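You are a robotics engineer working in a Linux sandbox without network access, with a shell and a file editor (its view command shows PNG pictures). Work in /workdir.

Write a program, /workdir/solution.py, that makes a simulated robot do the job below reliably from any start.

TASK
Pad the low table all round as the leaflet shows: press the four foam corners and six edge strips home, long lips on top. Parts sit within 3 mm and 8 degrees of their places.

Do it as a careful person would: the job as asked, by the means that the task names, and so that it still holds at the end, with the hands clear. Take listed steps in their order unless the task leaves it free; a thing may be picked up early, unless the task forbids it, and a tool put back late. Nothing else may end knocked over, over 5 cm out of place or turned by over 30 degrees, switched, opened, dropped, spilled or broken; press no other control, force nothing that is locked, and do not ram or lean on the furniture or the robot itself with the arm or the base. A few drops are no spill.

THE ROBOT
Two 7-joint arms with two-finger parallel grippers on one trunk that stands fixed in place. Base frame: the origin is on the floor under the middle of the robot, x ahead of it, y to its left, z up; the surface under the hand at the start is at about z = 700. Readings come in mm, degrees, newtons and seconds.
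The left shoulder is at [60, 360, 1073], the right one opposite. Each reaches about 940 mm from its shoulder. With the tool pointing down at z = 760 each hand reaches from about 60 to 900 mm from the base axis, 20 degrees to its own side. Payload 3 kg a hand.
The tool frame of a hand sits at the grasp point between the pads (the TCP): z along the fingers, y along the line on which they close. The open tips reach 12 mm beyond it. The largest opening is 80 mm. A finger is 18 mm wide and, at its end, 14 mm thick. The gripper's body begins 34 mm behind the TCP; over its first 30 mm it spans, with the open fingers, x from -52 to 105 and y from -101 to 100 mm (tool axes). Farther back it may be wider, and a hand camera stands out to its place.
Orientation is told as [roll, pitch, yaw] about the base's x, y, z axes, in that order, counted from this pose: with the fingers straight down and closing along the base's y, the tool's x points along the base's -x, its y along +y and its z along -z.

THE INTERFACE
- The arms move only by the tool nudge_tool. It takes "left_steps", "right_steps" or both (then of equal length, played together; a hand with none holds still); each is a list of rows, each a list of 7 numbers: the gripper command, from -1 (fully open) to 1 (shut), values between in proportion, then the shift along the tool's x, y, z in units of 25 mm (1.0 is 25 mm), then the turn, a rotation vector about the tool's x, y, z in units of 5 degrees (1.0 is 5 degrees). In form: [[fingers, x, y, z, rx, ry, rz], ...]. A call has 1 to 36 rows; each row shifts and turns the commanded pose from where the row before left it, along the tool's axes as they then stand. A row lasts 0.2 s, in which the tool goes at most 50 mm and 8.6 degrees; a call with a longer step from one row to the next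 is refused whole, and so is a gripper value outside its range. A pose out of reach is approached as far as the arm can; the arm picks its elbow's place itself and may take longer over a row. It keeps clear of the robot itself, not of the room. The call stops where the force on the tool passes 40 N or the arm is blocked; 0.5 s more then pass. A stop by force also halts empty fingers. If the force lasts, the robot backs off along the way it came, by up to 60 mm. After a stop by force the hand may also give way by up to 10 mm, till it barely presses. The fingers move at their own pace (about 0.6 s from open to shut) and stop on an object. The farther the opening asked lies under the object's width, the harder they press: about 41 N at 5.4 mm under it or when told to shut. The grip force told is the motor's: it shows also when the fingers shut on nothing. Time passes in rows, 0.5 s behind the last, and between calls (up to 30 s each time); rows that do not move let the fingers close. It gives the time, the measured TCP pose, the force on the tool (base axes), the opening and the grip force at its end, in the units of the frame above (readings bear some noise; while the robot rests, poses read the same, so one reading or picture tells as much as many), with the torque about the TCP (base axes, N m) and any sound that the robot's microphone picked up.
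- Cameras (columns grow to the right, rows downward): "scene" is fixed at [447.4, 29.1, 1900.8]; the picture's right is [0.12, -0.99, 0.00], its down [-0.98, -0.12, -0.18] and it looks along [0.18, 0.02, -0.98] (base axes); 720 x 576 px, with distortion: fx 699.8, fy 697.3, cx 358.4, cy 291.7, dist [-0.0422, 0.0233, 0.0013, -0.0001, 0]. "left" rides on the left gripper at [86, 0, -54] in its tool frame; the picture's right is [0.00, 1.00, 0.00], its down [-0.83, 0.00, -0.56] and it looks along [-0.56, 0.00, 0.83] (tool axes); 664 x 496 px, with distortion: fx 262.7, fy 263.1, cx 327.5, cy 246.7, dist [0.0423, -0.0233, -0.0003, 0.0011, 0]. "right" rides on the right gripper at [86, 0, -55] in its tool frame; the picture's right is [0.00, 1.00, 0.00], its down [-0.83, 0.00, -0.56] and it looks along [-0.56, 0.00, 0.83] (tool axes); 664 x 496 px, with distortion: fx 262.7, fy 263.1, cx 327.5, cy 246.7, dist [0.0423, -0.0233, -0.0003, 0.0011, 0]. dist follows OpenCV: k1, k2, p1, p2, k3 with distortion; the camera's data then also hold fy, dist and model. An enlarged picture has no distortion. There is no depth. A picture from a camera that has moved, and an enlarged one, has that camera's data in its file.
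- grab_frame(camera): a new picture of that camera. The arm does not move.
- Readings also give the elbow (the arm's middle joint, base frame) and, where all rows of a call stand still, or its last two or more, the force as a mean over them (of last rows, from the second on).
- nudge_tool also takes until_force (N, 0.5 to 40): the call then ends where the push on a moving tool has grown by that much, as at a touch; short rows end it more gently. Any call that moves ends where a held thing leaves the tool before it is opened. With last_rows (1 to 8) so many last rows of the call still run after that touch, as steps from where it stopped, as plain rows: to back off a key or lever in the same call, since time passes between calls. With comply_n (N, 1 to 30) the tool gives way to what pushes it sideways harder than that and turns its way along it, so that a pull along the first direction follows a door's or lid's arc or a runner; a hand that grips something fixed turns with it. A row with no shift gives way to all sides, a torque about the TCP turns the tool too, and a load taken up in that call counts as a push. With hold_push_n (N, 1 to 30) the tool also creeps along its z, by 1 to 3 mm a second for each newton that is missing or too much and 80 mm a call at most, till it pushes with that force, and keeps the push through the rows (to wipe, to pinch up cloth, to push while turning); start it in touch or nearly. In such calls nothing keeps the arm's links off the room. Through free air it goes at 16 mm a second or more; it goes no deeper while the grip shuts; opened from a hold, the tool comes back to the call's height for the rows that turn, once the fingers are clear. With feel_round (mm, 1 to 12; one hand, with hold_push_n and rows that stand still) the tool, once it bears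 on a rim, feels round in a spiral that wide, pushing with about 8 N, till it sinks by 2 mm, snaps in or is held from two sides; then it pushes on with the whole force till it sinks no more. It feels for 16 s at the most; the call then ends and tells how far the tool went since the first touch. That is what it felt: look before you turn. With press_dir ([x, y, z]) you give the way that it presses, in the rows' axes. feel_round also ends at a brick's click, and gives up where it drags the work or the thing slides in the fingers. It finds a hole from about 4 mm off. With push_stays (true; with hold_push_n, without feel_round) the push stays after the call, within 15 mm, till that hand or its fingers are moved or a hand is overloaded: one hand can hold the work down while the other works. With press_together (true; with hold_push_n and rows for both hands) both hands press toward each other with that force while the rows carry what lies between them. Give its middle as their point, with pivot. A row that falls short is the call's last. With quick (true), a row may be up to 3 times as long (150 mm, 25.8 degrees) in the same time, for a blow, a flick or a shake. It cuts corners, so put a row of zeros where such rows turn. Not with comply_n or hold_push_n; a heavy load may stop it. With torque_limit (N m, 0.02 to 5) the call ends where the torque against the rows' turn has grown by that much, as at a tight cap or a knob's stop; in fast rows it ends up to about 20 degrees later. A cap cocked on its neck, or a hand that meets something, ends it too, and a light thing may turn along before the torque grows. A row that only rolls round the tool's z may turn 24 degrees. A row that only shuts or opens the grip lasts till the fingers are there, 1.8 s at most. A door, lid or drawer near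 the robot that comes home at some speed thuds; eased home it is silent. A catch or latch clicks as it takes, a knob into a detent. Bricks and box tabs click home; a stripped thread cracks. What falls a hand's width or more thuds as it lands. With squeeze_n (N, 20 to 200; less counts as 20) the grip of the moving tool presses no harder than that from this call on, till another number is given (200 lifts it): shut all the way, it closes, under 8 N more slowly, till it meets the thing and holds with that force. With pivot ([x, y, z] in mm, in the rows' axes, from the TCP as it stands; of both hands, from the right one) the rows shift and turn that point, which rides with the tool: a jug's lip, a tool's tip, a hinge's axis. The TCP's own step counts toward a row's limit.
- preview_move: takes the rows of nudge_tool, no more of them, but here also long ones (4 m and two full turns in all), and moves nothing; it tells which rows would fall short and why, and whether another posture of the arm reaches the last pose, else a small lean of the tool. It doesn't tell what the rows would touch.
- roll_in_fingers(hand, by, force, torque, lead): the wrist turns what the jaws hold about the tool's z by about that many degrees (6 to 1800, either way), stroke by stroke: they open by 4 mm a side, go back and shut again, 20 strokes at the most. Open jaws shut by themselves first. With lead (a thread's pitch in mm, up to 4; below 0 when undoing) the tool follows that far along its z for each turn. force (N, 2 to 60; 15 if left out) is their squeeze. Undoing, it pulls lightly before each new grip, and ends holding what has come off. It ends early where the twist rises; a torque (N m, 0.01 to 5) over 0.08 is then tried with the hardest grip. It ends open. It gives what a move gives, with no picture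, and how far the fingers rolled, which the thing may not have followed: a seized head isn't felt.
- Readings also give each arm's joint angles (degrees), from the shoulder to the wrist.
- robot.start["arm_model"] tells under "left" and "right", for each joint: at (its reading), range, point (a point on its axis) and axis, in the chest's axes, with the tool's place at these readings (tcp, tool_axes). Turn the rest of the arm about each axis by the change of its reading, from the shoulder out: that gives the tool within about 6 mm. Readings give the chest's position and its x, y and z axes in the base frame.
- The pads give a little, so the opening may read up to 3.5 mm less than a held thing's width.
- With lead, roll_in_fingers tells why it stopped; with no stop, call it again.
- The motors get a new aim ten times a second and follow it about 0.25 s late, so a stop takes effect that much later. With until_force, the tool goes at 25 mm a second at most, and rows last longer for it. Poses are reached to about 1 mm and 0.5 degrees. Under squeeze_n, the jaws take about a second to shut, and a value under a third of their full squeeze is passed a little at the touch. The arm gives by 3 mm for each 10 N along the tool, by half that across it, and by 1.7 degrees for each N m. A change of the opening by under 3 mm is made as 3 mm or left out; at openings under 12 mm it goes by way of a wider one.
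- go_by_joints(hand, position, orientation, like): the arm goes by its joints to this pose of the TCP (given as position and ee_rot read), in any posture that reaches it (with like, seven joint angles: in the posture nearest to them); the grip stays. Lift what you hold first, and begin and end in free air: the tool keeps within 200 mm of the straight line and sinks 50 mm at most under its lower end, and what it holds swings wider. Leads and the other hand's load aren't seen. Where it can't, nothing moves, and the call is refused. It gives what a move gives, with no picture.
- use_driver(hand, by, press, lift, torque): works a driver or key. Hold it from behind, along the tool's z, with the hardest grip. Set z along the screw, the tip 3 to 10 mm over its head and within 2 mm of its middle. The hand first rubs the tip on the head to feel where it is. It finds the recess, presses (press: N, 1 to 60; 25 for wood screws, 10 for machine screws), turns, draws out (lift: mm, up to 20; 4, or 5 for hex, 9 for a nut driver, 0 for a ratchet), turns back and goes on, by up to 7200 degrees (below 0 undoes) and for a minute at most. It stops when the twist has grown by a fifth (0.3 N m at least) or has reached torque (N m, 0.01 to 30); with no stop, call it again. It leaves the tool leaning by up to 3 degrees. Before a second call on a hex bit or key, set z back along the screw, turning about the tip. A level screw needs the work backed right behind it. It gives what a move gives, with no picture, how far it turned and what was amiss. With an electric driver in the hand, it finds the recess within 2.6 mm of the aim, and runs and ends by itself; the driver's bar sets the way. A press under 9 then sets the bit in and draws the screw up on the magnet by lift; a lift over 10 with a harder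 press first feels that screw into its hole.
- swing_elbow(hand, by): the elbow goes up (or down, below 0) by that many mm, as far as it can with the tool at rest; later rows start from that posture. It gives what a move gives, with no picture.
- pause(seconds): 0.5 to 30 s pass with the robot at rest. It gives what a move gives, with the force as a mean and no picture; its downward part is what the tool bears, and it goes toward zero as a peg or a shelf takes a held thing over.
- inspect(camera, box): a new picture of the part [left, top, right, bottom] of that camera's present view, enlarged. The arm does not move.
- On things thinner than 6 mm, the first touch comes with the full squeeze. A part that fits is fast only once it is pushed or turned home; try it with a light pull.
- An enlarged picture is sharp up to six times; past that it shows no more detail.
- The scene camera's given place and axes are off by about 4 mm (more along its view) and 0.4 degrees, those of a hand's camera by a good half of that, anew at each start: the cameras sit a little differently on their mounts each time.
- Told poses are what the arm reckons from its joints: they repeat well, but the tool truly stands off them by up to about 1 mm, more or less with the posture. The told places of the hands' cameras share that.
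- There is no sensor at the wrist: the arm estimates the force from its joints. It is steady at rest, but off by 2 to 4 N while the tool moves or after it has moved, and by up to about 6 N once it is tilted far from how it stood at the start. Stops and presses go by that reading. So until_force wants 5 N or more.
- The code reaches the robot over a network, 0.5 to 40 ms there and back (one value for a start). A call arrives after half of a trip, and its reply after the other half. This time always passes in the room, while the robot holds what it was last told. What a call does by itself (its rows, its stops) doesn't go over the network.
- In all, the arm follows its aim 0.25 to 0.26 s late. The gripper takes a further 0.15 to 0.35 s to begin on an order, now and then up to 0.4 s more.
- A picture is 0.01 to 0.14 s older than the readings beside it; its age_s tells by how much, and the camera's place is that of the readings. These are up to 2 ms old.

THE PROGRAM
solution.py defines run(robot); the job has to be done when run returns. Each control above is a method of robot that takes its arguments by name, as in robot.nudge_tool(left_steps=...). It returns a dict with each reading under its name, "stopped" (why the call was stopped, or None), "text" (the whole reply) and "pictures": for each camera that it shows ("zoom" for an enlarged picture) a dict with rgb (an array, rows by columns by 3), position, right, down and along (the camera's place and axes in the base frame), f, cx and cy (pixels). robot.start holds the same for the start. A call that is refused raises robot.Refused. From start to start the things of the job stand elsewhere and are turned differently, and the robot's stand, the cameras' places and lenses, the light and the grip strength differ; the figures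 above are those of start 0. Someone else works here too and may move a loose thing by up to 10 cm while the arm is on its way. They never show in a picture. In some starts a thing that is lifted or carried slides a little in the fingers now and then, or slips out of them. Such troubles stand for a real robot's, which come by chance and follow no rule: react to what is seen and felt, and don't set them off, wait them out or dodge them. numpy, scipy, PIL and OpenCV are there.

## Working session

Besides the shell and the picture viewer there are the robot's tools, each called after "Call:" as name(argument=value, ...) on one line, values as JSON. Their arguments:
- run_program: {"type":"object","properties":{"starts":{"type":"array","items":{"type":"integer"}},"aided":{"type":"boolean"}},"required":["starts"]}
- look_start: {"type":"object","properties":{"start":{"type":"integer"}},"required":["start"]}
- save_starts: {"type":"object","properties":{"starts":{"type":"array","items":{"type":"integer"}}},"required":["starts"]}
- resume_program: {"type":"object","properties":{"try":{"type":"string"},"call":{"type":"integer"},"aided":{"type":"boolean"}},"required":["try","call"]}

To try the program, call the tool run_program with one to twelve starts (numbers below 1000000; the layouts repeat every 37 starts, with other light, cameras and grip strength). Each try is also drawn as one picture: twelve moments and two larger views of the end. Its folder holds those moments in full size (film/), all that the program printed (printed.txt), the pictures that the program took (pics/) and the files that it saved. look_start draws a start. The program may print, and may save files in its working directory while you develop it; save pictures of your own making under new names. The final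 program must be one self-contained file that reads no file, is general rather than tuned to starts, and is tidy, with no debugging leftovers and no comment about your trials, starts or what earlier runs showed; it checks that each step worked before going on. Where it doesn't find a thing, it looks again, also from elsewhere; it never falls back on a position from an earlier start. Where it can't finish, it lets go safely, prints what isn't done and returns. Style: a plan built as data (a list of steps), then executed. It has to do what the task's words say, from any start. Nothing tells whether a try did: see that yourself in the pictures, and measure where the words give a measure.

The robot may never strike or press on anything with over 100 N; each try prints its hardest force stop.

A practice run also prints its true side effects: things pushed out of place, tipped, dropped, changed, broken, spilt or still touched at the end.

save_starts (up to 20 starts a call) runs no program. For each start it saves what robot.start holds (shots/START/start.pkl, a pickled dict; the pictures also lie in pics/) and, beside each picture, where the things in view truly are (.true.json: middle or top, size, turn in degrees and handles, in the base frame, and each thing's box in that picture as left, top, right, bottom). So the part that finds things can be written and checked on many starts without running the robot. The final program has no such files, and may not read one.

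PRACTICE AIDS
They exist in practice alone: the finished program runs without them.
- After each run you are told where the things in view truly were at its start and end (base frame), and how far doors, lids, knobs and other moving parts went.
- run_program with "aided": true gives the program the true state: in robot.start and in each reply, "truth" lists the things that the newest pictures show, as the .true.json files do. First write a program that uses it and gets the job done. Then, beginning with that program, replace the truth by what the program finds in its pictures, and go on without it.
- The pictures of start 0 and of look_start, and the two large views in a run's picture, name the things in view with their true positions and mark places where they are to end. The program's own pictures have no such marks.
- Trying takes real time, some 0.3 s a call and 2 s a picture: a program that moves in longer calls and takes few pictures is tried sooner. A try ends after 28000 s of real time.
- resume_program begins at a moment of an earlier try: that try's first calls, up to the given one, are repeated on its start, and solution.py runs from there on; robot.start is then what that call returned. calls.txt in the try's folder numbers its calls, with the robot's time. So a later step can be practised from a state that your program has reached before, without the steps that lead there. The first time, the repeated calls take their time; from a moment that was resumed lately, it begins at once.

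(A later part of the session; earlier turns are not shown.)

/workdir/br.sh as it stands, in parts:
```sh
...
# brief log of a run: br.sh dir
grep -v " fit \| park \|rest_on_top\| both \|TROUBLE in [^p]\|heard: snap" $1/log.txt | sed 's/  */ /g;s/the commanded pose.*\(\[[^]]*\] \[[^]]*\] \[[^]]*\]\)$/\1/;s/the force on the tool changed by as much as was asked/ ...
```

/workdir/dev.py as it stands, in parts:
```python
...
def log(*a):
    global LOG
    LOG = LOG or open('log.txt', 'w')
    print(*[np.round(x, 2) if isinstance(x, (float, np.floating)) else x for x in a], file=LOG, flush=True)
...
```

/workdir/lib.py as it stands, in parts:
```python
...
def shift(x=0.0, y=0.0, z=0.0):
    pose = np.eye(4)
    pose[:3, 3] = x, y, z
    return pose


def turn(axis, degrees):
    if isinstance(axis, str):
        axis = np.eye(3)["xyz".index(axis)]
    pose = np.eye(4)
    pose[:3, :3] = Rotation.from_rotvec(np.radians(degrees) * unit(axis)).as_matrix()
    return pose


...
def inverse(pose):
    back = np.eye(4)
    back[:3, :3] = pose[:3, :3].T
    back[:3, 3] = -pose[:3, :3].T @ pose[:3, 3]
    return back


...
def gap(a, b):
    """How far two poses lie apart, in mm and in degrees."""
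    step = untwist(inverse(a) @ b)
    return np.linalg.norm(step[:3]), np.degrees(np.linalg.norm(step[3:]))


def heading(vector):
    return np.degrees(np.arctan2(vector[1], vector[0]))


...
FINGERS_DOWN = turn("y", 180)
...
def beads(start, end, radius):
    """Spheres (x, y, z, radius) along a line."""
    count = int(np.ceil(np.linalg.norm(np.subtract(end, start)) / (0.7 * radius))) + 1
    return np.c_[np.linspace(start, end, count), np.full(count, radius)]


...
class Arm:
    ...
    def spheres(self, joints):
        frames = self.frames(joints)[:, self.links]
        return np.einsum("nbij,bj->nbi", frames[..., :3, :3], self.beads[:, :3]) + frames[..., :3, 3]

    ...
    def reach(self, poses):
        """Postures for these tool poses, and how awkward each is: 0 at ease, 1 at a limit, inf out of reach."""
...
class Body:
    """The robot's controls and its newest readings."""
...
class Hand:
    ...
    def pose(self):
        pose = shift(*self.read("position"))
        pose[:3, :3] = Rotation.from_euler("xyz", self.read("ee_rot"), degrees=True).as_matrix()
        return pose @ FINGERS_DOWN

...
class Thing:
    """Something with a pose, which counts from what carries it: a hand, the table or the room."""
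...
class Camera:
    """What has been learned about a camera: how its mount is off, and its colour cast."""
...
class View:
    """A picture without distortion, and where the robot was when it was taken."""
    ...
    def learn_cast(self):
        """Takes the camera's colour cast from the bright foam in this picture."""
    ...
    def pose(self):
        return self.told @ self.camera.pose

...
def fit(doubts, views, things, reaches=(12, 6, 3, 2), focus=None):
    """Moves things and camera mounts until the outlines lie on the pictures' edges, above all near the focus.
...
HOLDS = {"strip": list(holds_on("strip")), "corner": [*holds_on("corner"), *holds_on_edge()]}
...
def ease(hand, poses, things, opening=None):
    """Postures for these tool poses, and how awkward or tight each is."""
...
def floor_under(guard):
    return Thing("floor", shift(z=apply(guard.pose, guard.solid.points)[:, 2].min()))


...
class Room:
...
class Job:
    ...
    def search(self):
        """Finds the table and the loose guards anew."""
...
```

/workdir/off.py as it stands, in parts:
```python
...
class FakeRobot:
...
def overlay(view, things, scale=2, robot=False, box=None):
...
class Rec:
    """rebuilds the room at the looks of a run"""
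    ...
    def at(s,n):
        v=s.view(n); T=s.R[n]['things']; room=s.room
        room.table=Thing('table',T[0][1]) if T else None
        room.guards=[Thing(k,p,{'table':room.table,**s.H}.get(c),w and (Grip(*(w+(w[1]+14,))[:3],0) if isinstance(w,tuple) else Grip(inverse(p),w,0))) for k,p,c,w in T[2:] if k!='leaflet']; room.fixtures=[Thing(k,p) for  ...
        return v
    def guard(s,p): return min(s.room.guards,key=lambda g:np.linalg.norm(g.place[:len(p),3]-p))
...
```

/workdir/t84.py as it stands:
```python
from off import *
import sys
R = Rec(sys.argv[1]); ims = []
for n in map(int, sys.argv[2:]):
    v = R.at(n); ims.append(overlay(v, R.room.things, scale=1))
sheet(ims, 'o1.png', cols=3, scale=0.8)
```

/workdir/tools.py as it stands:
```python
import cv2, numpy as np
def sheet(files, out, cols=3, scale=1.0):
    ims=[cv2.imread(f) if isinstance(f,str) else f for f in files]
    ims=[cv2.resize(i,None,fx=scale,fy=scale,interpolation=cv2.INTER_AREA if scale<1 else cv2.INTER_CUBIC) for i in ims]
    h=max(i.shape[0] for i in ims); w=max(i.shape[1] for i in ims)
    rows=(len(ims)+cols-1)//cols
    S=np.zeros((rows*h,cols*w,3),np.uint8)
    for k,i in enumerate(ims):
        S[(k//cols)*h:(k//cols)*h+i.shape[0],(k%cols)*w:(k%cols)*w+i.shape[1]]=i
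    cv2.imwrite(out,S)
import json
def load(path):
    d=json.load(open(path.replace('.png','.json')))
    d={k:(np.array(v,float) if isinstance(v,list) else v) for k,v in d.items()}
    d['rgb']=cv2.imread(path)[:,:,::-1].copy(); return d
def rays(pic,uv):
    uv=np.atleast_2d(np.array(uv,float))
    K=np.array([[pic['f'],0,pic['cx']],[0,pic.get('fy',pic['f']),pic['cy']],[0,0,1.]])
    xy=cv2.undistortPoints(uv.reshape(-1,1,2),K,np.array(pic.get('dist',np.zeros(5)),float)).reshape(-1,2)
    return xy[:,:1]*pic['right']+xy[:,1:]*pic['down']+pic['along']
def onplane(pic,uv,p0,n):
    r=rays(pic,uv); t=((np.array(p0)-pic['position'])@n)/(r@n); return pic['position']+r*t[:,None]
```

View /workdir/o1.png

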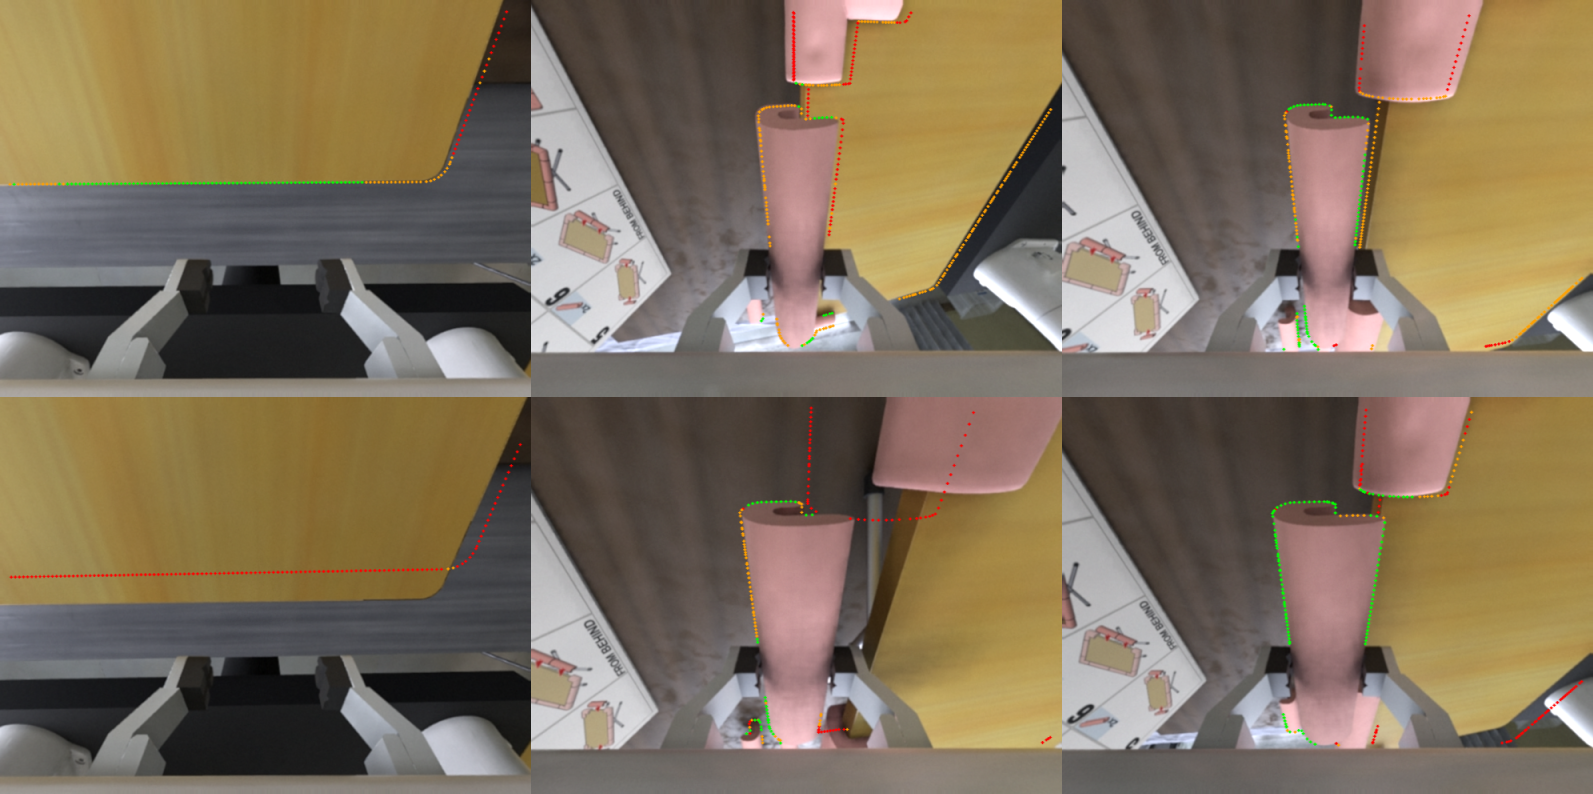

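```bash
cd /workdir && cat > t85.py <<'E'
import re, glob, sys, numpy as np
np.set_printoptions(precision=1, suppress=True, linewidth=200)
rows = []
for f in sorted(sum((glob.glob(f'runs/{t}_start*/log.txt') for t in sys.argv[1:]), [])):
    cur = None
    for l in open(f):
        m = re.search(r'take_places block \d+ err \[([^]]*)\] dyaw (\S+) tilt (\S+)/(\S+)', l)
        if m: cur = dict(f=f, n=l.split()[0], e=np.array(m[1].split(), float), tilt=float(m[3]) - float(m[4]), fits=[], bad=0, kind=kind, ok=None); rows.append(cur); continue
        m = re.search(r' pad (.*)', l)
        if m and 't=' in l: kind = 'strip' if 'strip' in l else 'corner'; cur = None
        if cur and cur['ok'] is None:
            m = re.search(r'fit table None (\w+) (\S+) (\d+) moved \[([^]]*)\] err \[([^]]*)\]', l)
            if m: cur['fits'].append(np.array(m[5].split(), float))
            if 'push_home' in l: cur['ok'] = 'True' in l
            if 'TROUBLE' in l: cur['ok'] = False
            if 'set_down' in l: cur['ok'] = 'set'
rows = [r for r in rows if r['ok'] in (True, False)]
for kind in ('strip', 'corner'):
    R = [r for r in rows if r['kind'] == kind]; E = np.array([r['e'] for r in R]); ok = np.array([r['ok'] for r in R])
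    print(kind, len(R), 'ok', ok.mean().round(2), 'mean', E.mean(0), 'sd', E.std(0))
    for name, v in (('|z|', abs(E[:, 2])), ('|xy|', np.hypot(E[:, 0], E[:, 1])), ('|tilt|', 3 * abs(np.array([r['tilt'] for r in R])))):
        print('  ', name, [(f'<{b}', int(((v >= a) & (v < b)).sum()), float(ok[(v >= a) & (v < b)].mean().round(2))) for a, b in ((0, 1.5), (1.5, 3), (3, 4.5), (4.5, 6), (6, 99)) if ((v >= a) & (v < b)).any()])
E
python3 t85.py 049 050 053 058; grep -n "def match_edges" -A16 src/e_sight.py | cut -d- -f2-;  grep -n "def true_table" -A10 dev.py; python3 -c "
import pickle; R=pickle.load(open('runs/058_start430/rec.pkl','rb')); print([t for t in R[20]['reading']['truth'] if 'table' in t['name']])"
```

```text
strip 225 ok 0.93 mean [0.2 0.1 1.1] sd [1.3 1.4 1.4]
   |z| [('<1.5', 137, 0.94), ('<3', 73, 0.92), ('<4.5', 13, 1.0), ('<99', 2, 0.5)]
   |xy| [('<1.5', 126, 0.96), ('<3', 79, 0.92), ('<4.5', 16, 0.94), ('<6', 2, 0.0), ('<99', 2, 0.5)]
   |tilt| [('<1.5', 157, 0.94), ('<3', 55, 0.96), ('<4.5', 10, 0.7), ('<6', 2, 1.0), ('<99', 1, 0.0)]
corner 167 ok 0.87 mean [ 0.2 -0.2  1.3] sd [1.1 1.3 1.5]
   |z| [('<1.5', 85, 0.88), ('<3', 65, 0.85), ('<4.5', 12, 0.92), ('<6', 4, 1.0), ('<99', 1, 1.0)]
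   |xy| [('<1.5', 107, 0.85), ('<3', 50, 0.94), ('<4.5', 8, 0.75), ('<6', 1, 1.0), ('<99', 1, 1.0)]
   |tilt| [('<1.5', 113, 0.86), ('<3', 43, 0.91), ('<4.5', 7, 0.86), ('<6', 3, 1.0), ('<99', 1, 1.0)]
168:def match_edges(view, thing, things, reach, focus):
    """Points of the thing's outline, for each the line in the picture on which it should lie, and how much it counts."""
    points, across = view.outline(thing, things)
    if not len(points):
        return points, across, np.zeros(0), np.zeros(0), 0
    pixels = view.pixels(apply(view.frame_of(thing), points))
    offset, found = view.find_edges(pixels, across, thing.colour, reach)
    counts = np.ones(len(points))
    if focus is not None:
        counts /= 1 + (np.linalg.norm(apply(thing.place, points) - focus, axis=1) / 115) ** 4
    return points[found], across[found], ((pixels * across).sum(axis=1) + offset)[found], counts[found], counts.sum()


def fit(doubts, views, things, reaches=(12, 6, 3, 2), focus=None):
    """Moves things and camera mounts until the outlines lie on the pictures' edges, above all near the focus.

    doubts gives, for each that may move, how far it may be off along and about its own axes.
18:def true_table(t): return shift(*t['centre']) @ turn('z', t['yaw']) @ shift(z=67.2)
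19-def xgrasp(kind, tau, flip, w, h, leg=1):
20-    G = turn('y', -tau) @ turn('z', -90 * flip) @ FINGERS_DOWN
21-    c = turn('y', -tau)[:3, 0]; z = G[:3, 2]
22-    mid = np.array([0, 0, 5.]); k = (h - (mid[2] + w / 2 * c[2])) / z[2]
23-    G = shift(*(mid + (k - 12) * z)) @ G
24-    if kind == 'strip': return G
25-    return shift(-37.7) @ turn('z', 45 * leg) @ shift(33, -20 * leg) @ G
26-SHOTS = []
27-def shot(b, hand, tag, **more):
28-    pic = b.call('grab_frame', camera=hand.name if hasattr(hand, 'name') else hand)['pictures']
[{'name': 'low table', 'centre': [535.0, 34.0, 781.0], 'size': [384.0, 243.0, 146.0], 'yaw': -91.0, 'tilt': 6, 'foot_top_z': [694.0, 868.0]}]
```

```bash
cd /workdir && awk '/pad the other strip of the second/{p=1} p' runs/058_start439/log.txt | grep -v "fit table\| park\| both " | sed 's/  */ /g;s/the commanded pose.*\(\[[^]]*\] \[[^]]*\] \[[^]]*\]\)$/\1/;s/the force on the tool changed by as much as was asked/touch/' | cut -c1-165 | head -100
```

```text
#1200 t=1766 pad the other strip of the second long side
 TROUBLE in pad no strip can be brought there
#1200 t=1766 recover
#1200 t=1766 search
#1204 t=1774 pad the other strip of the second long side
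 #1204 choose left [544.9 357. 719.6] grip 142 RELAY
 #1209 examine False err [-3.9 7.2 10.2] dyaw -0.4 tilt 170.9/176 0.73 0.68 0.74 0.66 0.78 0.78 0.77 0.78 0.78 0.83
 #1209 choose left [539.7 351.6 721.1] grip 475 RELAY
 #1214 examine False err [-2.7 2.7 -2. ] dyaw -0.5 tilt 86.3/176 0.74 0.77 0.68 0.71 0.83 0.76 0.72 0.76 0.78 0.77
 #1214 choose left [543.1 354.5 728.9] grip 405 RELAY
 #1219 examine False err [ 1.9 -0.6 1.9] dyaw 0.9 tilt 87.5/176 0.76 0.77 0.67 0.73 0.7 0.8 0.78 0.76 0.79 0.75
 #1219 choose left [544.3 355.7 734. ] grip 342 RELAY
 #1224 examine False err [-14.5 6. 6.5] dyaw 1.0 tilt 114.5/176 0.7 0.72 0.73 0.7 0.78 0.7 0.79 0.63 0.77 0.81
 #1224 choose left [550.9 360.3 716.5] grip 330 RELAY
 #1229 examine True err [-18.1 2.9 9.6] dyaw 0.5 tilt 117.0/176 0.69 0.72 0.61 0.58 0.63 0.59 0.55 0.57 0.6 0.61
 #1231 stopped in row 5 (left hand): the force on the tool passed its limit at 40 N (the readings are from after the [] [0.4, 1.0, 2.2] [0.9, 0.1, 1.4]
 TROUBLE in pad stopped in row 5 (left hand): the force on the tool passed its limit at 40 N (the readings are from after the stop); the commanded pose is now the me
#1231 t=1881 recover
#1231 t=1881 search
 #1235 fit strip None ok 0.60 32 moved [-0.1 -1.3 0.4 -0.1 0. 0.8] err [-18.1 1.8 10. ] dyaw 0.1 tilt 117.0/176 
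#1235 t=1886 pad the other strip of the second long side
 #1237 by joints [-13.8 -5.2 -1.8 123.4 -0.3 61.9 -80.6] 1892.1
 #1237 choose left [547.3 357.4 711.4] grip 322 RELAY
 #1242 examine False err [-5.5 -5. 2.1] dyaw -0.3 tilt 86.1/176 0.59 0.62 0.6 0.67 0.61 0.6 0.57 0.63 0.72 0.62
 #1242 choose left [541. 353.3 726.3] grip 344 RELAY
 #1247 examine True err [ 0. -1.9 1.5] dyaw -0.3 tilt 86.6/176 0.81 0.72 0.73 0.68 0.82 0.78 0.78 0.69 0.79 0.77
 #1250 fit strip None ok 0.68 169 moved [ 2.3 1.8 -1.2 0.7 -1.5 2.6] err [ 2.3 -0.3 0.2] dyaw 0.5 tilt 88.1/176 
 #1257 close_on short [-0.3 -0.3 -0.1] [0.2 1.6 4.4]
#1259 t=1957 set_down 
#1259 t=1957 hand_over 
 #1263 fit strip left ok 0.63 97 moved [-7.3 2.3 -2.3 0.7 -1.5 -0.8] err [-5.5 2.5 -1.7] dyaw -2.3 tilt 57.3/81 open 22.1 15.3N gap -40.9
 #1267 fit strip left ok 0.96 162 moved [ 5.1 -1. 3.2 0.2 -2.4 1.6] err [-0.1 1.7 1.3] dyaw 0.1 tilt 57.0/81 open 22.1 14.7N gap -45.7
 #1275 ['heard: thud'] [0.2, 0.0, 3.1] [3.8, -0.3, 2.6]
 #1276 close_on short [ 0. 0. -0.4] [ 3.7 -0.4 2.7]
 #1277 stopped in row 1 (right hand): the held thing left the tool; [0.1, -0.1, 3.1] [3.7, -0.3, 2.7] [ 551.1 -32. 1005.8]
 TROUBLE in hand_over the strip is not in the fingers
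 TROUBLE in set_down the strip is not in the fingers
 TROUBLE in pad the strip is not in the fingers
#1291 t=2010 recover
#1295 t=2015 search
#1299 t=2025 pad the other strip of the second long side
 #1299 choose left [ 503.1 -147.4 719.2] grip 12 
 #1304 examine False err [ 3.7 -0.2 -0.3] dyaw -0.7 tilt 86.6/172 0.72 0.72 0.75 0.74 0.92 0.75 0.86 0.81 0.61 0.89
 #1304 choose right [ 498.2 -144.8 728.6] grip 329 RELAY
 #1310 examine True err [ 3.6 -0.9 0.7] dyaw -0.5 tilt 86.1/172 0.89 0.89 0.87 0.91 0.97 0.82 0.83 0.81 0.8 0.86
 #1313 fit strip None ok 0.97 211 moved [-1.4 0.3 0.8 0. 0.4 -1.8] err [ 2.2 -0.5 1.4] dyaw -0.6 tilt 85.8/172 
 #1317 close_on short [0.1 0. 0. ] [ 0. -1.3 0.5]
#1319 t=2082 set_down 
#1319 t=2082 hand_over 
 #1322 fit strip right ok 0.92 67 moved [-4.4 -3.4 2.3 -0.5 8.4 1.1] err [-2.8 -3.2 2. ] dyaw 0.5 tilt 53.4/120 open 22.1 15.6N gap -44.9
 #1326 fit strip right ok 0.73 92 moved [ 1. 5. -1.7 1.7 -4.8 0.1] err [-0.9 1.1 0.6] dyaw 2.1 tilt 54.6/120 open 22.1 15.8N gap -47.4
 #1336 close_on short [0. 0. 0.1] [1. 1.8 3.6]
 #1338 stopped in row 1 (left hand): the held thing left the tool; [1.1, 2.0, 2.2] [3.4, -1.7, 2.5] [ 509.5 6.3 1073. ]
 TROUBLE in hand_over the strip is not in the fingers
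 TROUBLE in set_down the strip is not in the fingers
 TROUBLE in pad the strip is not in the fingers
#1351 t=2129 recover
#1355 t=2133 search
#1359 t=2140 pad the other strip of the second long side
 #1359 choose left [448.1 -8. 870.7] grip 12 
 #1364 examine False err [-1.1 3. 0.2] dyaw 0.1 tilt 88.4/167 0.69 0.58 0.56 0.51 0.71 0.9 0.92 0.76 0.83 0.7
 #1364 choose left [446.2 -6.7 869.5] grip 299 RELAY
 #1369 examine True err [-2.2 4. 0.7] dyaw -0.3 tilt 88.8/167 0.59 0.64 0.6 0.61 0.95 0.69 0.82 0.8 0.58 0.8
 #1372 fit strip None ok 0.79 126 moved [ 2.5 -4.5 1. 0.4 0.2 1.6] err [ 0.3 -0.5 1.7] dyaw 0.2 tilt 88.5/167 
 #1380 close_on short [-0.5 -0. -0. ] [-0.4 1.2 1.9]
#1382 t=2187 set_down 
#1382 t=2187 hand_over 
 #1385 fit strip left ok 0.61 69 moved [-2.5 -2.8 -0.1 0.4 7.5 0.3] err [-3.4 -4.1 -0.7] dyaw 1.7 tilt 66.0/108 open 22.5 15.3N gap -43.5
 #1389 fit strip left ok 0.96 120 moved [ 3.3 4.6 0.1 -1.4 -1.6 -1.6] err [-0.1 0.5 -0.7] dyaw -2.4 tilt 65.2/108 open 22.5 15.2N gap -45.8
 #1399 close_on short [ 0.1 -0.1 -0.3] [ 3.7 -4.3 2.7]
 #1400 stopped in row 1 (right hand): the held thing left the tool; [0.1, 1.4, 3.5] [5.1, -2.2, 2.9] [ 544.4 -12.6 1045.4]
 #1402 ['heard: thud'] [-0.5, 1.6, 2.7] [5.1, -2.2, 2.8]
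 TROUBLE in hand_over the strip is not in the fingers
 TROUBLE in set_down the strip is not in the fingers
 TROUBLE in pad the strip is not in the fingers
#1414 t=2241 recover
#1418 t=2245 search
#1422 t=2253 pad the other strip of the second long side
 #1422 choose right [ 640. -109.9 729.7] grip 10 RELAY
 #1427 examine False err [4.8 1.3 2.1] dyaw 0.1 tilt 87.4/176 0.84 0.84 0.78 0.82 0.79 0.95 0.82 0.9 0.87 0.8
 #1427 choose right [ 640.2 -109.8 736.9] grip 328 RELAY
 #1432 examine True err [5.2 1.9 1.8] dyaw 0.1 tilt 87.4/176 0.83 0.84 0.84 0.83 0.95 0.8 0.89 0.81 0.81 0.85
 #1435 fit strip None ok 0.88 204 moved [-1.6 -3.3 -1.6 0. -0.6 1.9] err [ 3.5 -1.5 0.1] dyaw 0.1 tilt 88.1/176 
 #1441 close_on short [0.3 0. 0. ] [-1. -1.2 0.6]
#1443 t=2299 set_down 
#1443 t=2299 hand_over 
 #1446 fit strip right ok 0.84 69 moved [-6.8 1.1 -0.6 0.6 5. -2.1] err [-2.7 -1. -0.5] dyaw -1.1 tilt 40.5/123 open 22.3 16.0N gap -44.9
 #1450 fit strip right ok 0.94 108 moved [ 3. 2.2 -1.6 0.3 -1.2 2.3] err [-0. 1. -2.1] dyaw 1.3 tilt 41.1/123 open 22.3 16.1N gap -44.2
 #1457 close_on short [-0.1 -0. 0.1] [1.6 1.2 3.7]
 #1469 fit strip left ok 0.86 101 moved [ -1. 0.1 0.8 -0.8 -13.1 -0.3] err [-0.3 1. -1. ] dyaw 0.5 tilt 51.3/122 open 24.8 12.6N gap -1.5
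 #1471 fit strip left ok 0.94 102 moved [ 0.5 -0.1 0.9 0.1 0.1 -0.2] err [ 0.3 0.5 -0.1] dyaw 0.2 tilt 3.2/80 open 24.8 12.3N gap -2.4
 #1473 stopped in row 10 (left hand): touch; [] [-0.6, 0.3, 2.9] [0.1, 0.5, 0.5]
 #1482 choose left [547.6 139.9 871.8] grip 12 
 #1487 examine True err [ 0.1 -1.4 2.5] dyaw 0.1 tilt 3.2/87 0.98 0.78 0.9 0.9 0.74 0.76 0.54 0.42 0.8 0.74
 #1490 fit strip None ok 0.97 221 moved [-0.1 1.8 -0.4 0.7 1. 0.2] err [-0.1 0.5 2.1] dyaw 0.3 tilt 4.4/87 
 #1496 close_on short [ 0. -0. -0.] [-0.1 2.7 4. ]
 #1502 fit strip left ok 0.99 102 moved [-0.4 -0.2 -0.7 -0.2 -0.6 -1.6] err [-0.5 -0.3 0.6] dyaw -0.3 tilt 3.0/96 open 24.6 10.7N gap 2.9
 #1502 take_places block 2 err [0.6 1.4 2.6] dyaw 0.1 tilt 3.4/3
 #1510 fit strip left ok 0.99 96 moved [ 0. -0.3 -0.3 -0.4 -0.4 -0.1] err [-0.2 -0.1 0.9] dyaw -0.5 tilt 2.8/95 open 24.6 10.5N gap 3.1
 #1516 fit strip left ok 0.88 85 moved [ 0.2 -0.1 0.5 0.5 0.4 -0. ] err [-0.4 -0.1 1.5] dyaw -0.1 tilt 4.3/95 open 24.6 10.7N gap 2.6
```

```bash
cd /workdir && python3 - <<'E'
from tools import *
import glob
fs = sorted(glob.glob('runs/057_start439/pics/*.png'), key=lambda f: int(f.split('/')[-1].split('_')[0]))
print([f.split('/')[-1][:-4] for f in fs[-48:]])
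sheet(fs[-45:-36], 'o1.png', cols=3, scale=0.7)
E
```

```text
['519_left', '528_left', '531_left', '533_left', '536_left', '565_right', '566_left', '569_right', '571_right', '587_right', '590_left', '592_left', '595_right', '597_left', '599_left', '602_right', '605_left', '607_left', '610_right', '612_left', '614_left', '617_right', '619_left', '621_left', '625_right', '627_left', '629_left', '632_right', '634_left', '636_left', '639_right', '642_left', '644_left', '647_right', '649_left', '651_left', '654_right', '656_left', '658_left', '662_right', '664_left', '666_left', '669_right', '671_left', '673_left', '676_right', '679_left', '681_left']
```

View /workdir/o1.png

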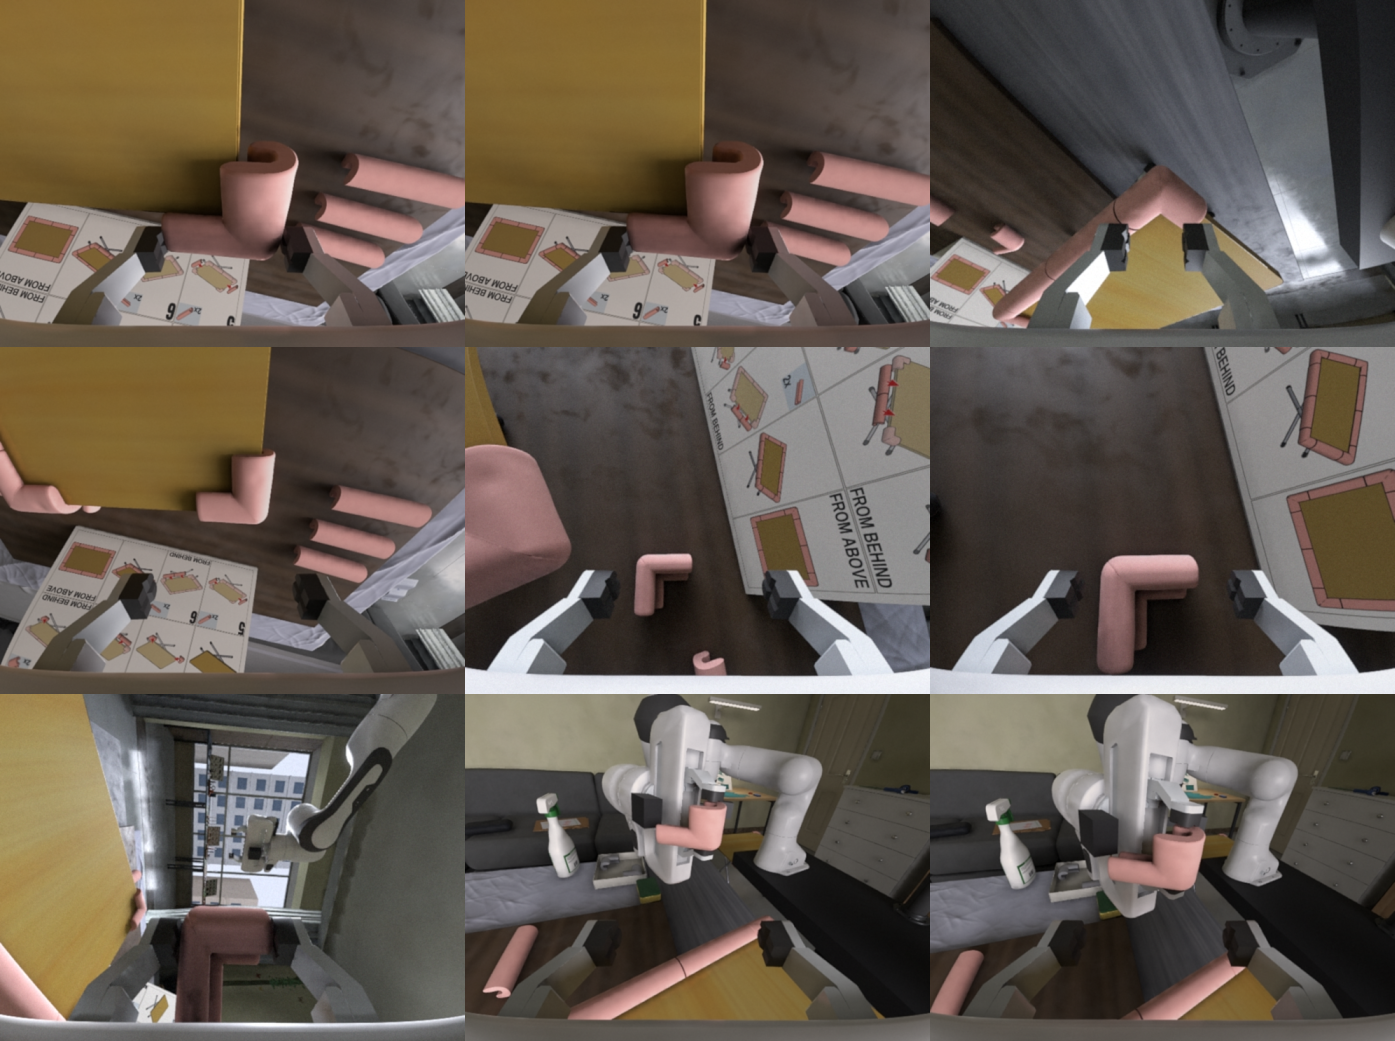

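```bash
cd /workdir && sed -n 100,154p src/h_choices.py; grep -n "def squeeze_to" -A52 src/c_body.py | cut -d- -f2-; for f in runs/0{48,49,50,53,58}_start*/log.txt; do grep -A14 "hand_over $" $f | grep -m9 "TROUBLE in hand_over\|t=.* hand_over" | sed "s|^|${f:5:12} |"; done | cut -c1-100 | awk '{k=$1; if ($0~/TROUBLE/) b[k]++; else a[k]++} END {for (k in a) print k, a[k], b[k]+0}'
```

```text
    inside = (np.abs(apply(inverse(table.pose), points)[..., :2]) < TOP_SIZE[:2] / 2 - 30).all(axis=(1, 2))
    return spots[inside & (room_for(points, [thing for thing in things if thing.colour == "pink"]) > 22)][:30]


def slanted(spots, kind, tool, opening):
    """The spots with a guard that is held from the side tilted so far that it falls flat when it is let go."""
    face = turn("x", 180 * (kind == "corner" and 0.1 < tool[2, 2] < 0.7))
    fingers = (face @ tool)[:3, 2]
    lean = np.arccos(np.clip(-fingers[2], -1, 1))
    tilt = twist(np.r_[0, 0, 0, unit(np.cross(fingers, (1e-6, 0, -1))) * max(lean - np.radians(34), 0)]) @ face
    lowest = apply(tilt, np.vstack([SOLIDS[kind].points, apply(tool, finger_shell(opening))]))[:, 2].min()
    return spots @ shift(z=-FOAM / 2 - lowest) @ tilt


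def rate_spots(hand, spots, tool, things):
    """How hard it is to set a guard down at each spot, with the tool at this pose on it."""
    poses = [raised(spot @ tool, height) for spot in spots for height in (0, 60)]
    return ease(hand, poses, things)[1].reshape(-1, 2).max(axis=1)


def rate_onward(hands, spots, seat, table, others, things):
    """For each spot, how hard it is to take a guard from there to the seat."""
    at_seat = {hand: rate_seat(hand, seat, table, others) for hand in hands}
    at_seat = {hand: cost for hand, cost in at_seat.items() if np.isfinite(cost).any()}
    return np.array([min([(cost + rate_pick(hand, Thing(seat.kind, spot), things)).min() for hand, cost in at_seat.items()]
                         + [OUT_OF_QUESTION]) for spot in spots])


def plan_handover(giver, hold, kind, table, things):
    """How the other hand can take a guard from the giver: the cost, the guard's pose over the table and the grip."""
    taker, opening = giver.body.other(giver), hold.opening
    shape = Solid(*HAND_PIECES, *finger_pieces(opening), *finger_pieces(hold.squeezed))
    options = []
    for grip in GRIPS[kind] + [each for each in HOLDS[kind] if each.pose[2, 2] < -0.8]:
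        approach = [inverse(hold.pose) @ grip.pose @ shift(z=-back) for back in (0, 20, 45)]
        room = shape.distance(spread_over(approach, np.vstack([HAND_SHELL, finger_shell(grip.opening)]))).min()
        if room > 5:
            apart = (grip.pose - hold.pose)[:3, 2] * giver.arm.side
            across = twist(np.r_[0, 0, 0, Rotation.align_vectors([(0, 1, 0)], [apart])[0].as_rotvec()])
            options += [(grip.cost / 2 + (max(15 - room, 0) / 8) ** 2,
                         shift(540, 0, table.pose[2, 3] + 190) @ turn("z", yaw) @ turn("y", pitch) @ across, grip)
                        for yaw in (0, -25, 25) for pitch in range(0, 360, 30)]
    if not options:
        return np.inf, None, None
    cost, meetings, grips = map(np.array, zip(*options))
    tools = meetings @ np.array([grip.pose for grip in grips])
    giving, giver_cost = ease(giver, meetings @ hold.pose, things)
    waiting, taker_cost = ease(taker, tools @ shift(z=-STAND_OFF), things)
    cost = cost + giver_cost + np.maximum(taker_cost, ease(taker, tools, things)[1])
    for k in np.argsort(cost):
        if np.isinf(cost[k]) or room_between(giver.arm, giving[k], taker.arm, waiting[k])[0, 0] > 15:
            return cost[k], meetings[k], grips[k]
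    return np.inf, None, None


151:    def squeeze_to(self, width):
        """Shuts the fingers and waits until the foam has given way."""
        self.open_to(width)
        self.squeezing = True
        for _ in range(6):
            before = self.opening
            self.body.wait(0.5)
            if abs(self.opening - before) < 0.3 and self.opening < width + 4:
                break
```

```bash
cd /workdir && python3 - <<'E'
import pickle
print([(r['n'], r['hand'][0]) for r in pickle.load(open('/workdir/runs/058_start439/rec.pkl','rb')) if 1255 < r['n'] < 1475])
E
python3 t84.py runs/058_start439 1263 1267 1326 1389 1450 1469
```

```text
[(1263, 'l'), (1265, 'r'), (1267, 'r'), (1288, 'r'), (1298, 'l'), (1299, 'r'), (1302, 'l'), (1304, 'l'), (1308, 'r'), (1310, 'r'), (1313, 'r'), (1322, 'r'), (1324, 'l'), (1326, 'l'), (1348, 'l'), (1358, 'l'), (1359, 'r'), (1362, 'l'), (1364, 'l'), (1367, 'l'), (1369, 'l'), (1372, 'l'), (1385, 'l'), (1387, 'r'), (1389, 'r'), (1411, 'r'), (1421, 'l'), (1422, 'r'), (1425, 'r'), (1427, 'r'), (1430, 'r'), (1432, 'r'), (1435, 'r'), (1446, 'r'), (1448, 'l'), (1450, 'l'), (1469, 'l'), (1471, 'l')]
```

View /workdir/o1.png

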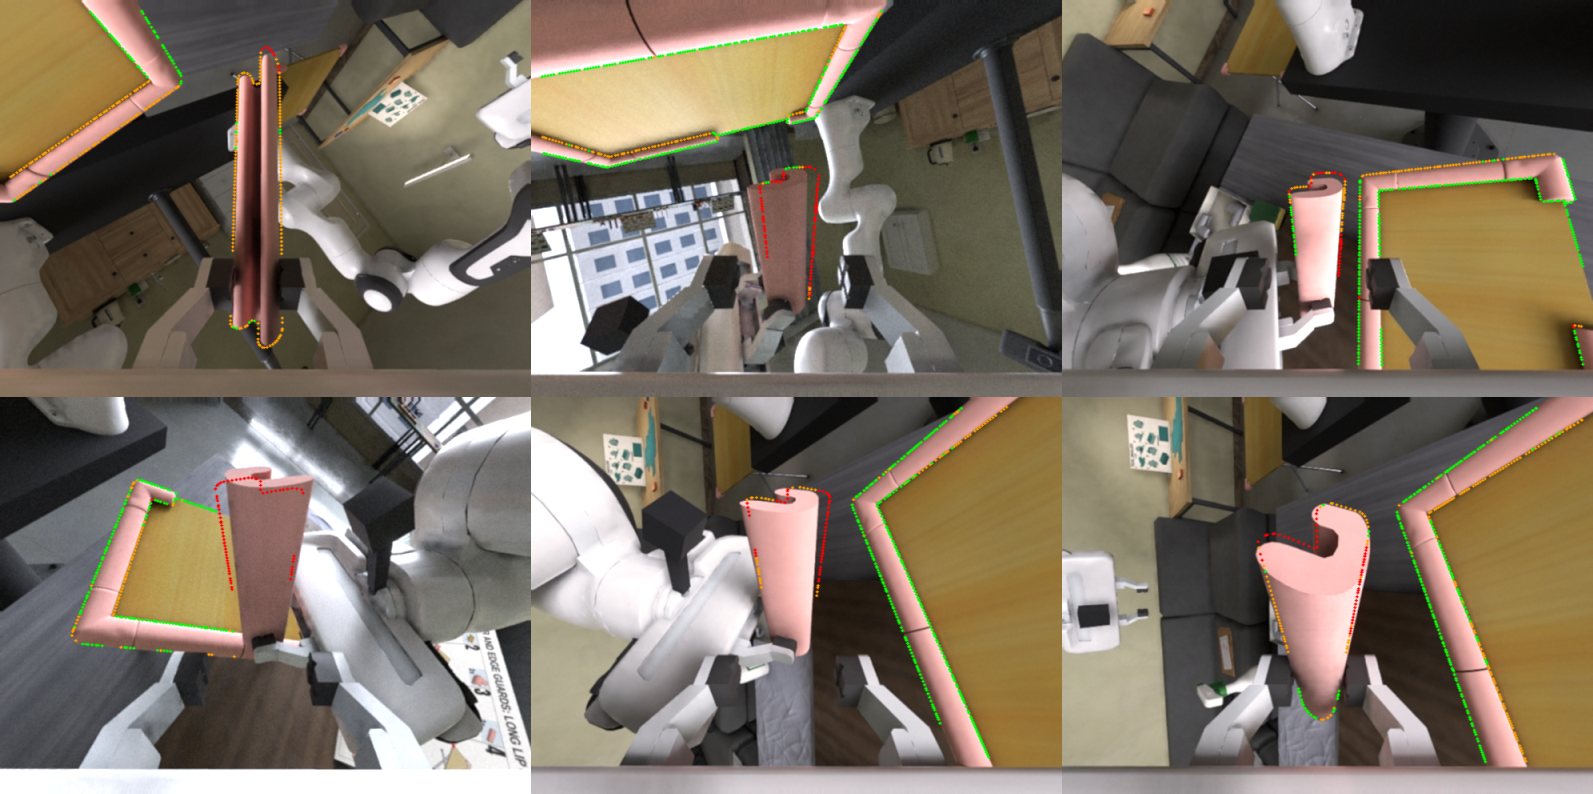

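Call:
save_starts(starts=[439])

```text
shots/439: start.pkl, pics/000_scene.true.json, pics/000_right.true.json, pics/000_left.true.json
```

```bash
cd /workdir && for f in runs/0{4,5}*_start*/log.txt; do a=$(grep -c "t=.* hand_over" $f); b=$(grep -c "TROUBLE in hand_over" $f); [ $a -gt 0 ] && echo -n "${f:5:12}:$a/$b "; done; echo; grep -h "TROUBLE in hand_over" runs/0{4,5}*_start*/log.txt | cut -c1-70 | sort | uniq -c
cat > t86.py <<'E'
from off import *
np.set_printoptions(precision=2, suppress=True, linewidth=220)
start = pickle.load(open('shots/439/start.pkl','rb'))
b = Body(FakeRobot(start)); H = {h.name: h for h in b.hands}; room = Room(b)
mount = {n: inverse(h.pose) @ View(start['pictures'][n], Camera(), b.hands, h).told for n, h in H.items()}
P = lambda f: load(f'runs/057_start439/pics/{f}.png')
for n, f in (('left', '003_left'), ('right', '004_right')): View(P(f), room.cameras[H[n]], b.hands, H[n]).learn_cast()
vs = [View(P(f), room.cameras[H[f[4:]]], b.hands, H[f[4:]]) for f in ('587_right', '590_left', '592_left')]
tool = vs[0].told @ inverse(mount['right']); R = H['right']; j = R.arm.reach(tool)[0][0]
room.table = Thing('table', shift(535, 139, 847) @ turn('z', 16))
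best = []
for k, grip in enumerate(HOLDS['corner']):
    if grip.pose[2, 2] < 0.6 or grip.width < 60: continue
    g = Thing('corner', inverse(grip.pose), R, grip)
    for v in vs:
        v.tools[R] = tool; v.widths[R] = grip.squeezed + 4
        if v.owner is not R: v.tools[H['left']] = v.told @ inverse(mount['left']); v.beads = np.c_[R.arm.spheres(j)[0], R.arm.beads[:, 3]]
    room.guards = [g]
    s = fit({g: (3, 3, 3, 6, 6, 6)}, vs[:1], room.things, (20, 10, 5, 3, 2)); p = g.pose
    t = fit({g: (3, 3, 3, 4, 4, 4)}, vs[1:], room.things, (20, 10, 5, 3, 2))
    best.append((s[0] - 0.01 * max(gap(p, inverse(grip.pose))), s, t, k, p, g.pose))
best.sort(key=lambda e: -e[0])
for e in best[:6]: print(e[1:4])
_, _, _, k, p, q = best[0]; g = Thing('corner', p, R, HOLDS['corner'][k]); room.guards = [g]
ims = [overlay(v, room.things, 2, robot=True, box=(180, 120, 480, 480)) for v in vs]
sheet(ims, 'o1.png', cols=3, scale=0.8)
E
timeout 400 python3 t86.py
```

```text
041_start10/:6/4 041_start2/l:3/2 041_start24/:11/4 041_start30/:1/0 041_start31/:2/0 041_start8/l:1/0 048_start10/:4/0 048_start12/:3/1 048_start24/:1/0 048_start25/:2/0 048_start26/:1/0 048_start3/l:1/0 049_start10/:4/1 049_start12/:1/0 049_start26/:2/1 050_start101:1/0 050_start103:2/1 050_start108:3/2 050_start51/:5/1 050_start72/:1/0 053_start100:2/0 053_start119:2/1 053_start120:2/0 058_start439:6/3 
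      1   TROUBLE in hand_over stopped in row 20 (right hand): the held thing 
      1   TROUBLE in hand_over stopped in row 8 (left hand): the held thing le
      2   TROUBLE in hand_over the corner is not in the fingers
     13   TROUBLE in hand_over the strip is not in the fingers
      4   TROUBLE in hand_over the strip is not seen in the fingers
((np.float64(0.9146341463414634), 75), (np.float64(0.0), 0), 119)
((np.float64(0.8780487804878049), 72), (np.float64(0.0), 0), 109)
((np.float64(0.8333333333333334), 80), (np.float64(1.0), 9), 99)
((np.float64(0.6929824561403509), 79), (np.float64(1.0), 12), 117)
((np.float64(0.7079646017699115), 80), (np.float64(0.5357142857142857), 15), 115)
((np.float64(0.7009345794392523), 75), (np.float64(1.0), 3), 107)
```

View /workdir/o1.png

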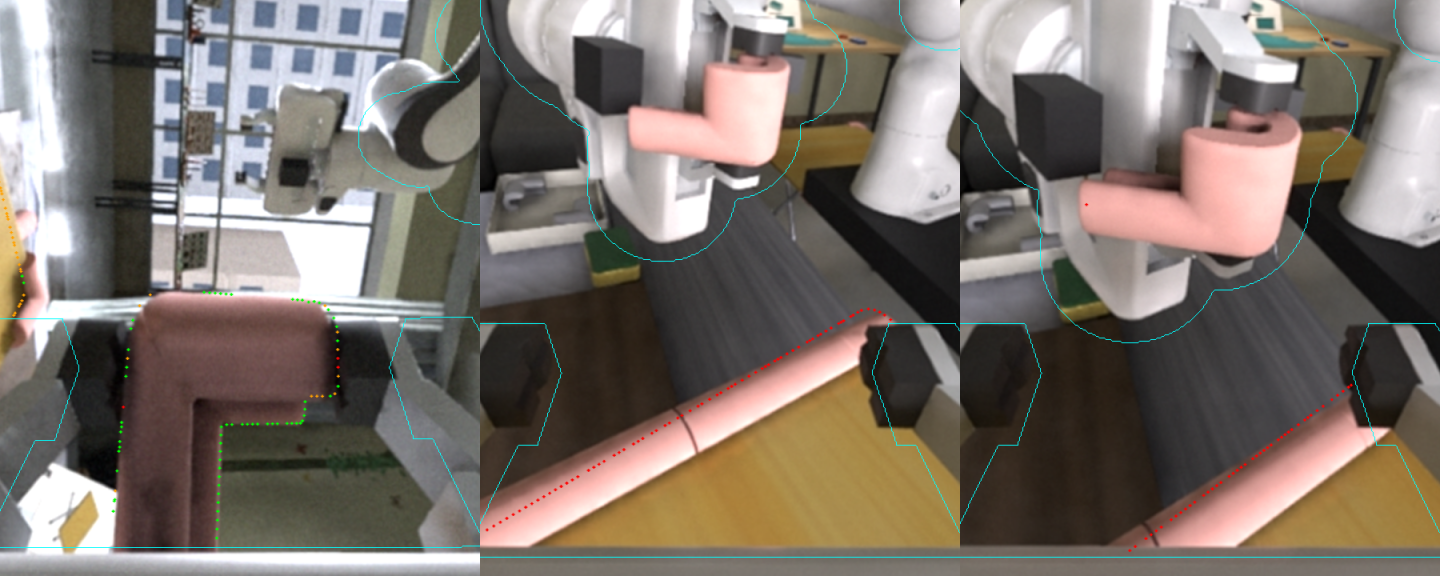

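```bash
cd /workdir && sed -n 34,41p src/b_arms.py; grep -n "guards.remove\|self.room.guards = " src/j_job.py; cat > t87.py <<'E'
from off import *
np.set_printoptions(precision=2, suppress=True, linewidth=220)
R = Rec('runs/058_start427'); R.at(754); hand = R.H['right']; g = R.guard([976, -279]); print(g.pose[:3, 3], g.pose[:3, 0], R.room.fixtures[0].pose[:3, 3])
things = [t for t in R.room.things if t is not g]
for y in (-279, -100):
  for pitch in (35, 45, 55, 62):
    poses = [shift(x, y, 760) @ turn('z', heading(np.array([x - 60, y + 360, 0]))) @ turn('y', -pitch) @ turn('z', yaw) @ FINGERS_DOWN for yaw in (0, 180) for x in (960, 980, 1000, 1015, 1030)]
    print(y, pitch, poses[0][:3, 2], ease(hand, poses, [floor_under(g)])[1], ease(hand, poses, things + [floor_under(g)], 0)[1])
E
python3 t87.py; grep -n "leaflet" src/d_things.py; sed -n 95,150p src/c_body.py
```

```text
HAND_PIECES = [box_points((-14, -102, -60), (14, 102, -34), 15), box_points((-31, -102, -100), (31, 102, -60), 21),
               box_points((-52, -16, -100), (-31, 16, -50), 17), box_points((68, -16, -76), (105, 16, -34), 15),
               box_points((31, -10, -115), (70, 10, -65), 20)]
HAND_SHELL = np.vstack(HAND_PIECES)
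HAND_BEADS = np.vstack([beads((0, -76, -67), (0, 76, -67), 40), beads((-30, 0, -75), (-30, 0, -76), 30),
                        beads((86, 0, -54), (45, 0, -100), 27), beads((0, -18, -12), (0, 18, -12), 28),
                        beads((0, 0, -125), (0, 0, -255), 52)])

132:                        self.room.guards.remove(guard)
149:                self.room.guards.remove(guard)
277:            self.room.guards.remove(guard)
315:            self.room.guards.remove(guard)
596:            self.room.guards.remove(self.hooked.pop(seat))
677:                self.room.guards.remove(guard)
696:                self.room.guards = [guard for guard in self.room.guards if guard.carrier is not hand]
[ 977.9  -277.86  730.59] [1.   0.   0.01] [985.02  22.43 716.77]
-279 35 [ 0.57  0.05 -0.82] [inf inf inf inf inf inf inf inf inf inf] [inf inf inf inf inf inf inf inf inf inf]
-279 45 [ 0.7   0.06 -0.71] [inf inf inf inf inf inf inf inf inf inf] [inf inf inf inf inf inf inf inf inf inf]
-279 55 [ 0.82  0.07 -0.57] [inf inf inf inf inf inf inf inf inf inf] [inf inf inf inf inf inf inf inf inf inf]
-279 62 [ 0.88  0.08 -0.47] [inf inf inf inf inf inf inf inf inf inf] [inf inf inf inf inf inf inf inf inf inf]
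-100 35 [ 0.55  0.16 -0.82] [inf inf inf inf inf inf inf inf inf inf] [inf inf inf inf inf inf inf inf inf inf]
-100 45 [ 0.68  0.2  -0.71] [inf inf inf inf inf inf inf inf inf inf] [inf inf inf inf inf inf inf inf inf inf]
-100 55 [ 0.79  0.23 -0.57] [inf inf inf inf inf inf inf inf inf inf] [inf inf inf inf inf inf inf inf inf inf]
-100 62 [ 0.85  0.25 -0.47] [inf inf inf inf inf inf inf inf inf inf] [inf inf inf inf inf inf inf inf inf inf]
88:          "leaflet": Solid([(x, y, z) for x, z in ((0, 0), (300, 0), (170, 260)) for y in (-220, 220)]),

    def lost_hold(self):
        """Whether squeezing fingers feel nothing; squashed foam lets the force flicker, so it is read more than once."""
        for _ in range(3):
            if not self.squeezing or self.read("gripper_force") > 0.9:
                return False
            self.body.wait(0.5)
        return True

    def follow(self, way, **options):
        """Goes along the way, and on after a stop for a load that has only stirred in the fingers."""
        for _ in range(5):
            if self.body.play({self: way}, **options):
                return True
            if "left the tool" not in self.body.last_stop or self.lost_hold():
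                break
            reached = int(np.argmin([sum(gap(self.pose, pose)) for pose in way]))
            way = divide([self.pose, way[reached]], 20, 6) + way[reached + 1:]
        return False

    def go(self, *poses, step=30, **options):
        return self.follow(divide([self.pose, *poses], step, 8), **options)

    def settle(self, pose, **options):
        """Takes out the last millimetre that the arm's joints leave."""
        for _ in range(4):
            length, angle = gap(self.pose, pose)
            if length < 0.4 and angle < 0.4 or not self.go(between(self.pose, pose, 0.8), **options):
                break

    def give_way(self, free):
        """Yields until the force is about that of the free hand, so that nothing jumps when it is let go."""
        for _ in range(7):
            if np.linalg.norm(self.force - free) < 4.5:
                break
            self.go(shift(*0.25 * (self.force - free)) @ self.pose, step=2)

    def go_by_joints(self, pose, joints):
        angles = Rotation.from_matrix((pose @ inverse(FINGERS_DOWN))[:3, :3]).as_euler("xyz", degrees=True)
        return not self.body.call("go_by_joints", hand=self.name, position=pose[:3, 3].tolist(),
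                                  orientation=angles.tolist(), like=np.degrees(joints).tolist())["stopped"]

    def open_to(self, width):
        self.asked, self.squeezing = float(np.clip(width, 0, 80)), False
        self.body.play({self: [self.pose]}, squeeze_n=20)

    def ease_to(self, width):
        """Opens the fingers bit by bit, since squashed foam jumps out of quick fingers."""
        while self.asked < width:
            self.open_to(self.asked + 3.2)

    def release(self, grip, wider=0):
        if self.squeezing and self.opening < grip.width - 3:
            self.ease_to(grip.width + 2)
        self.open_to(grip.opening + wider)
```

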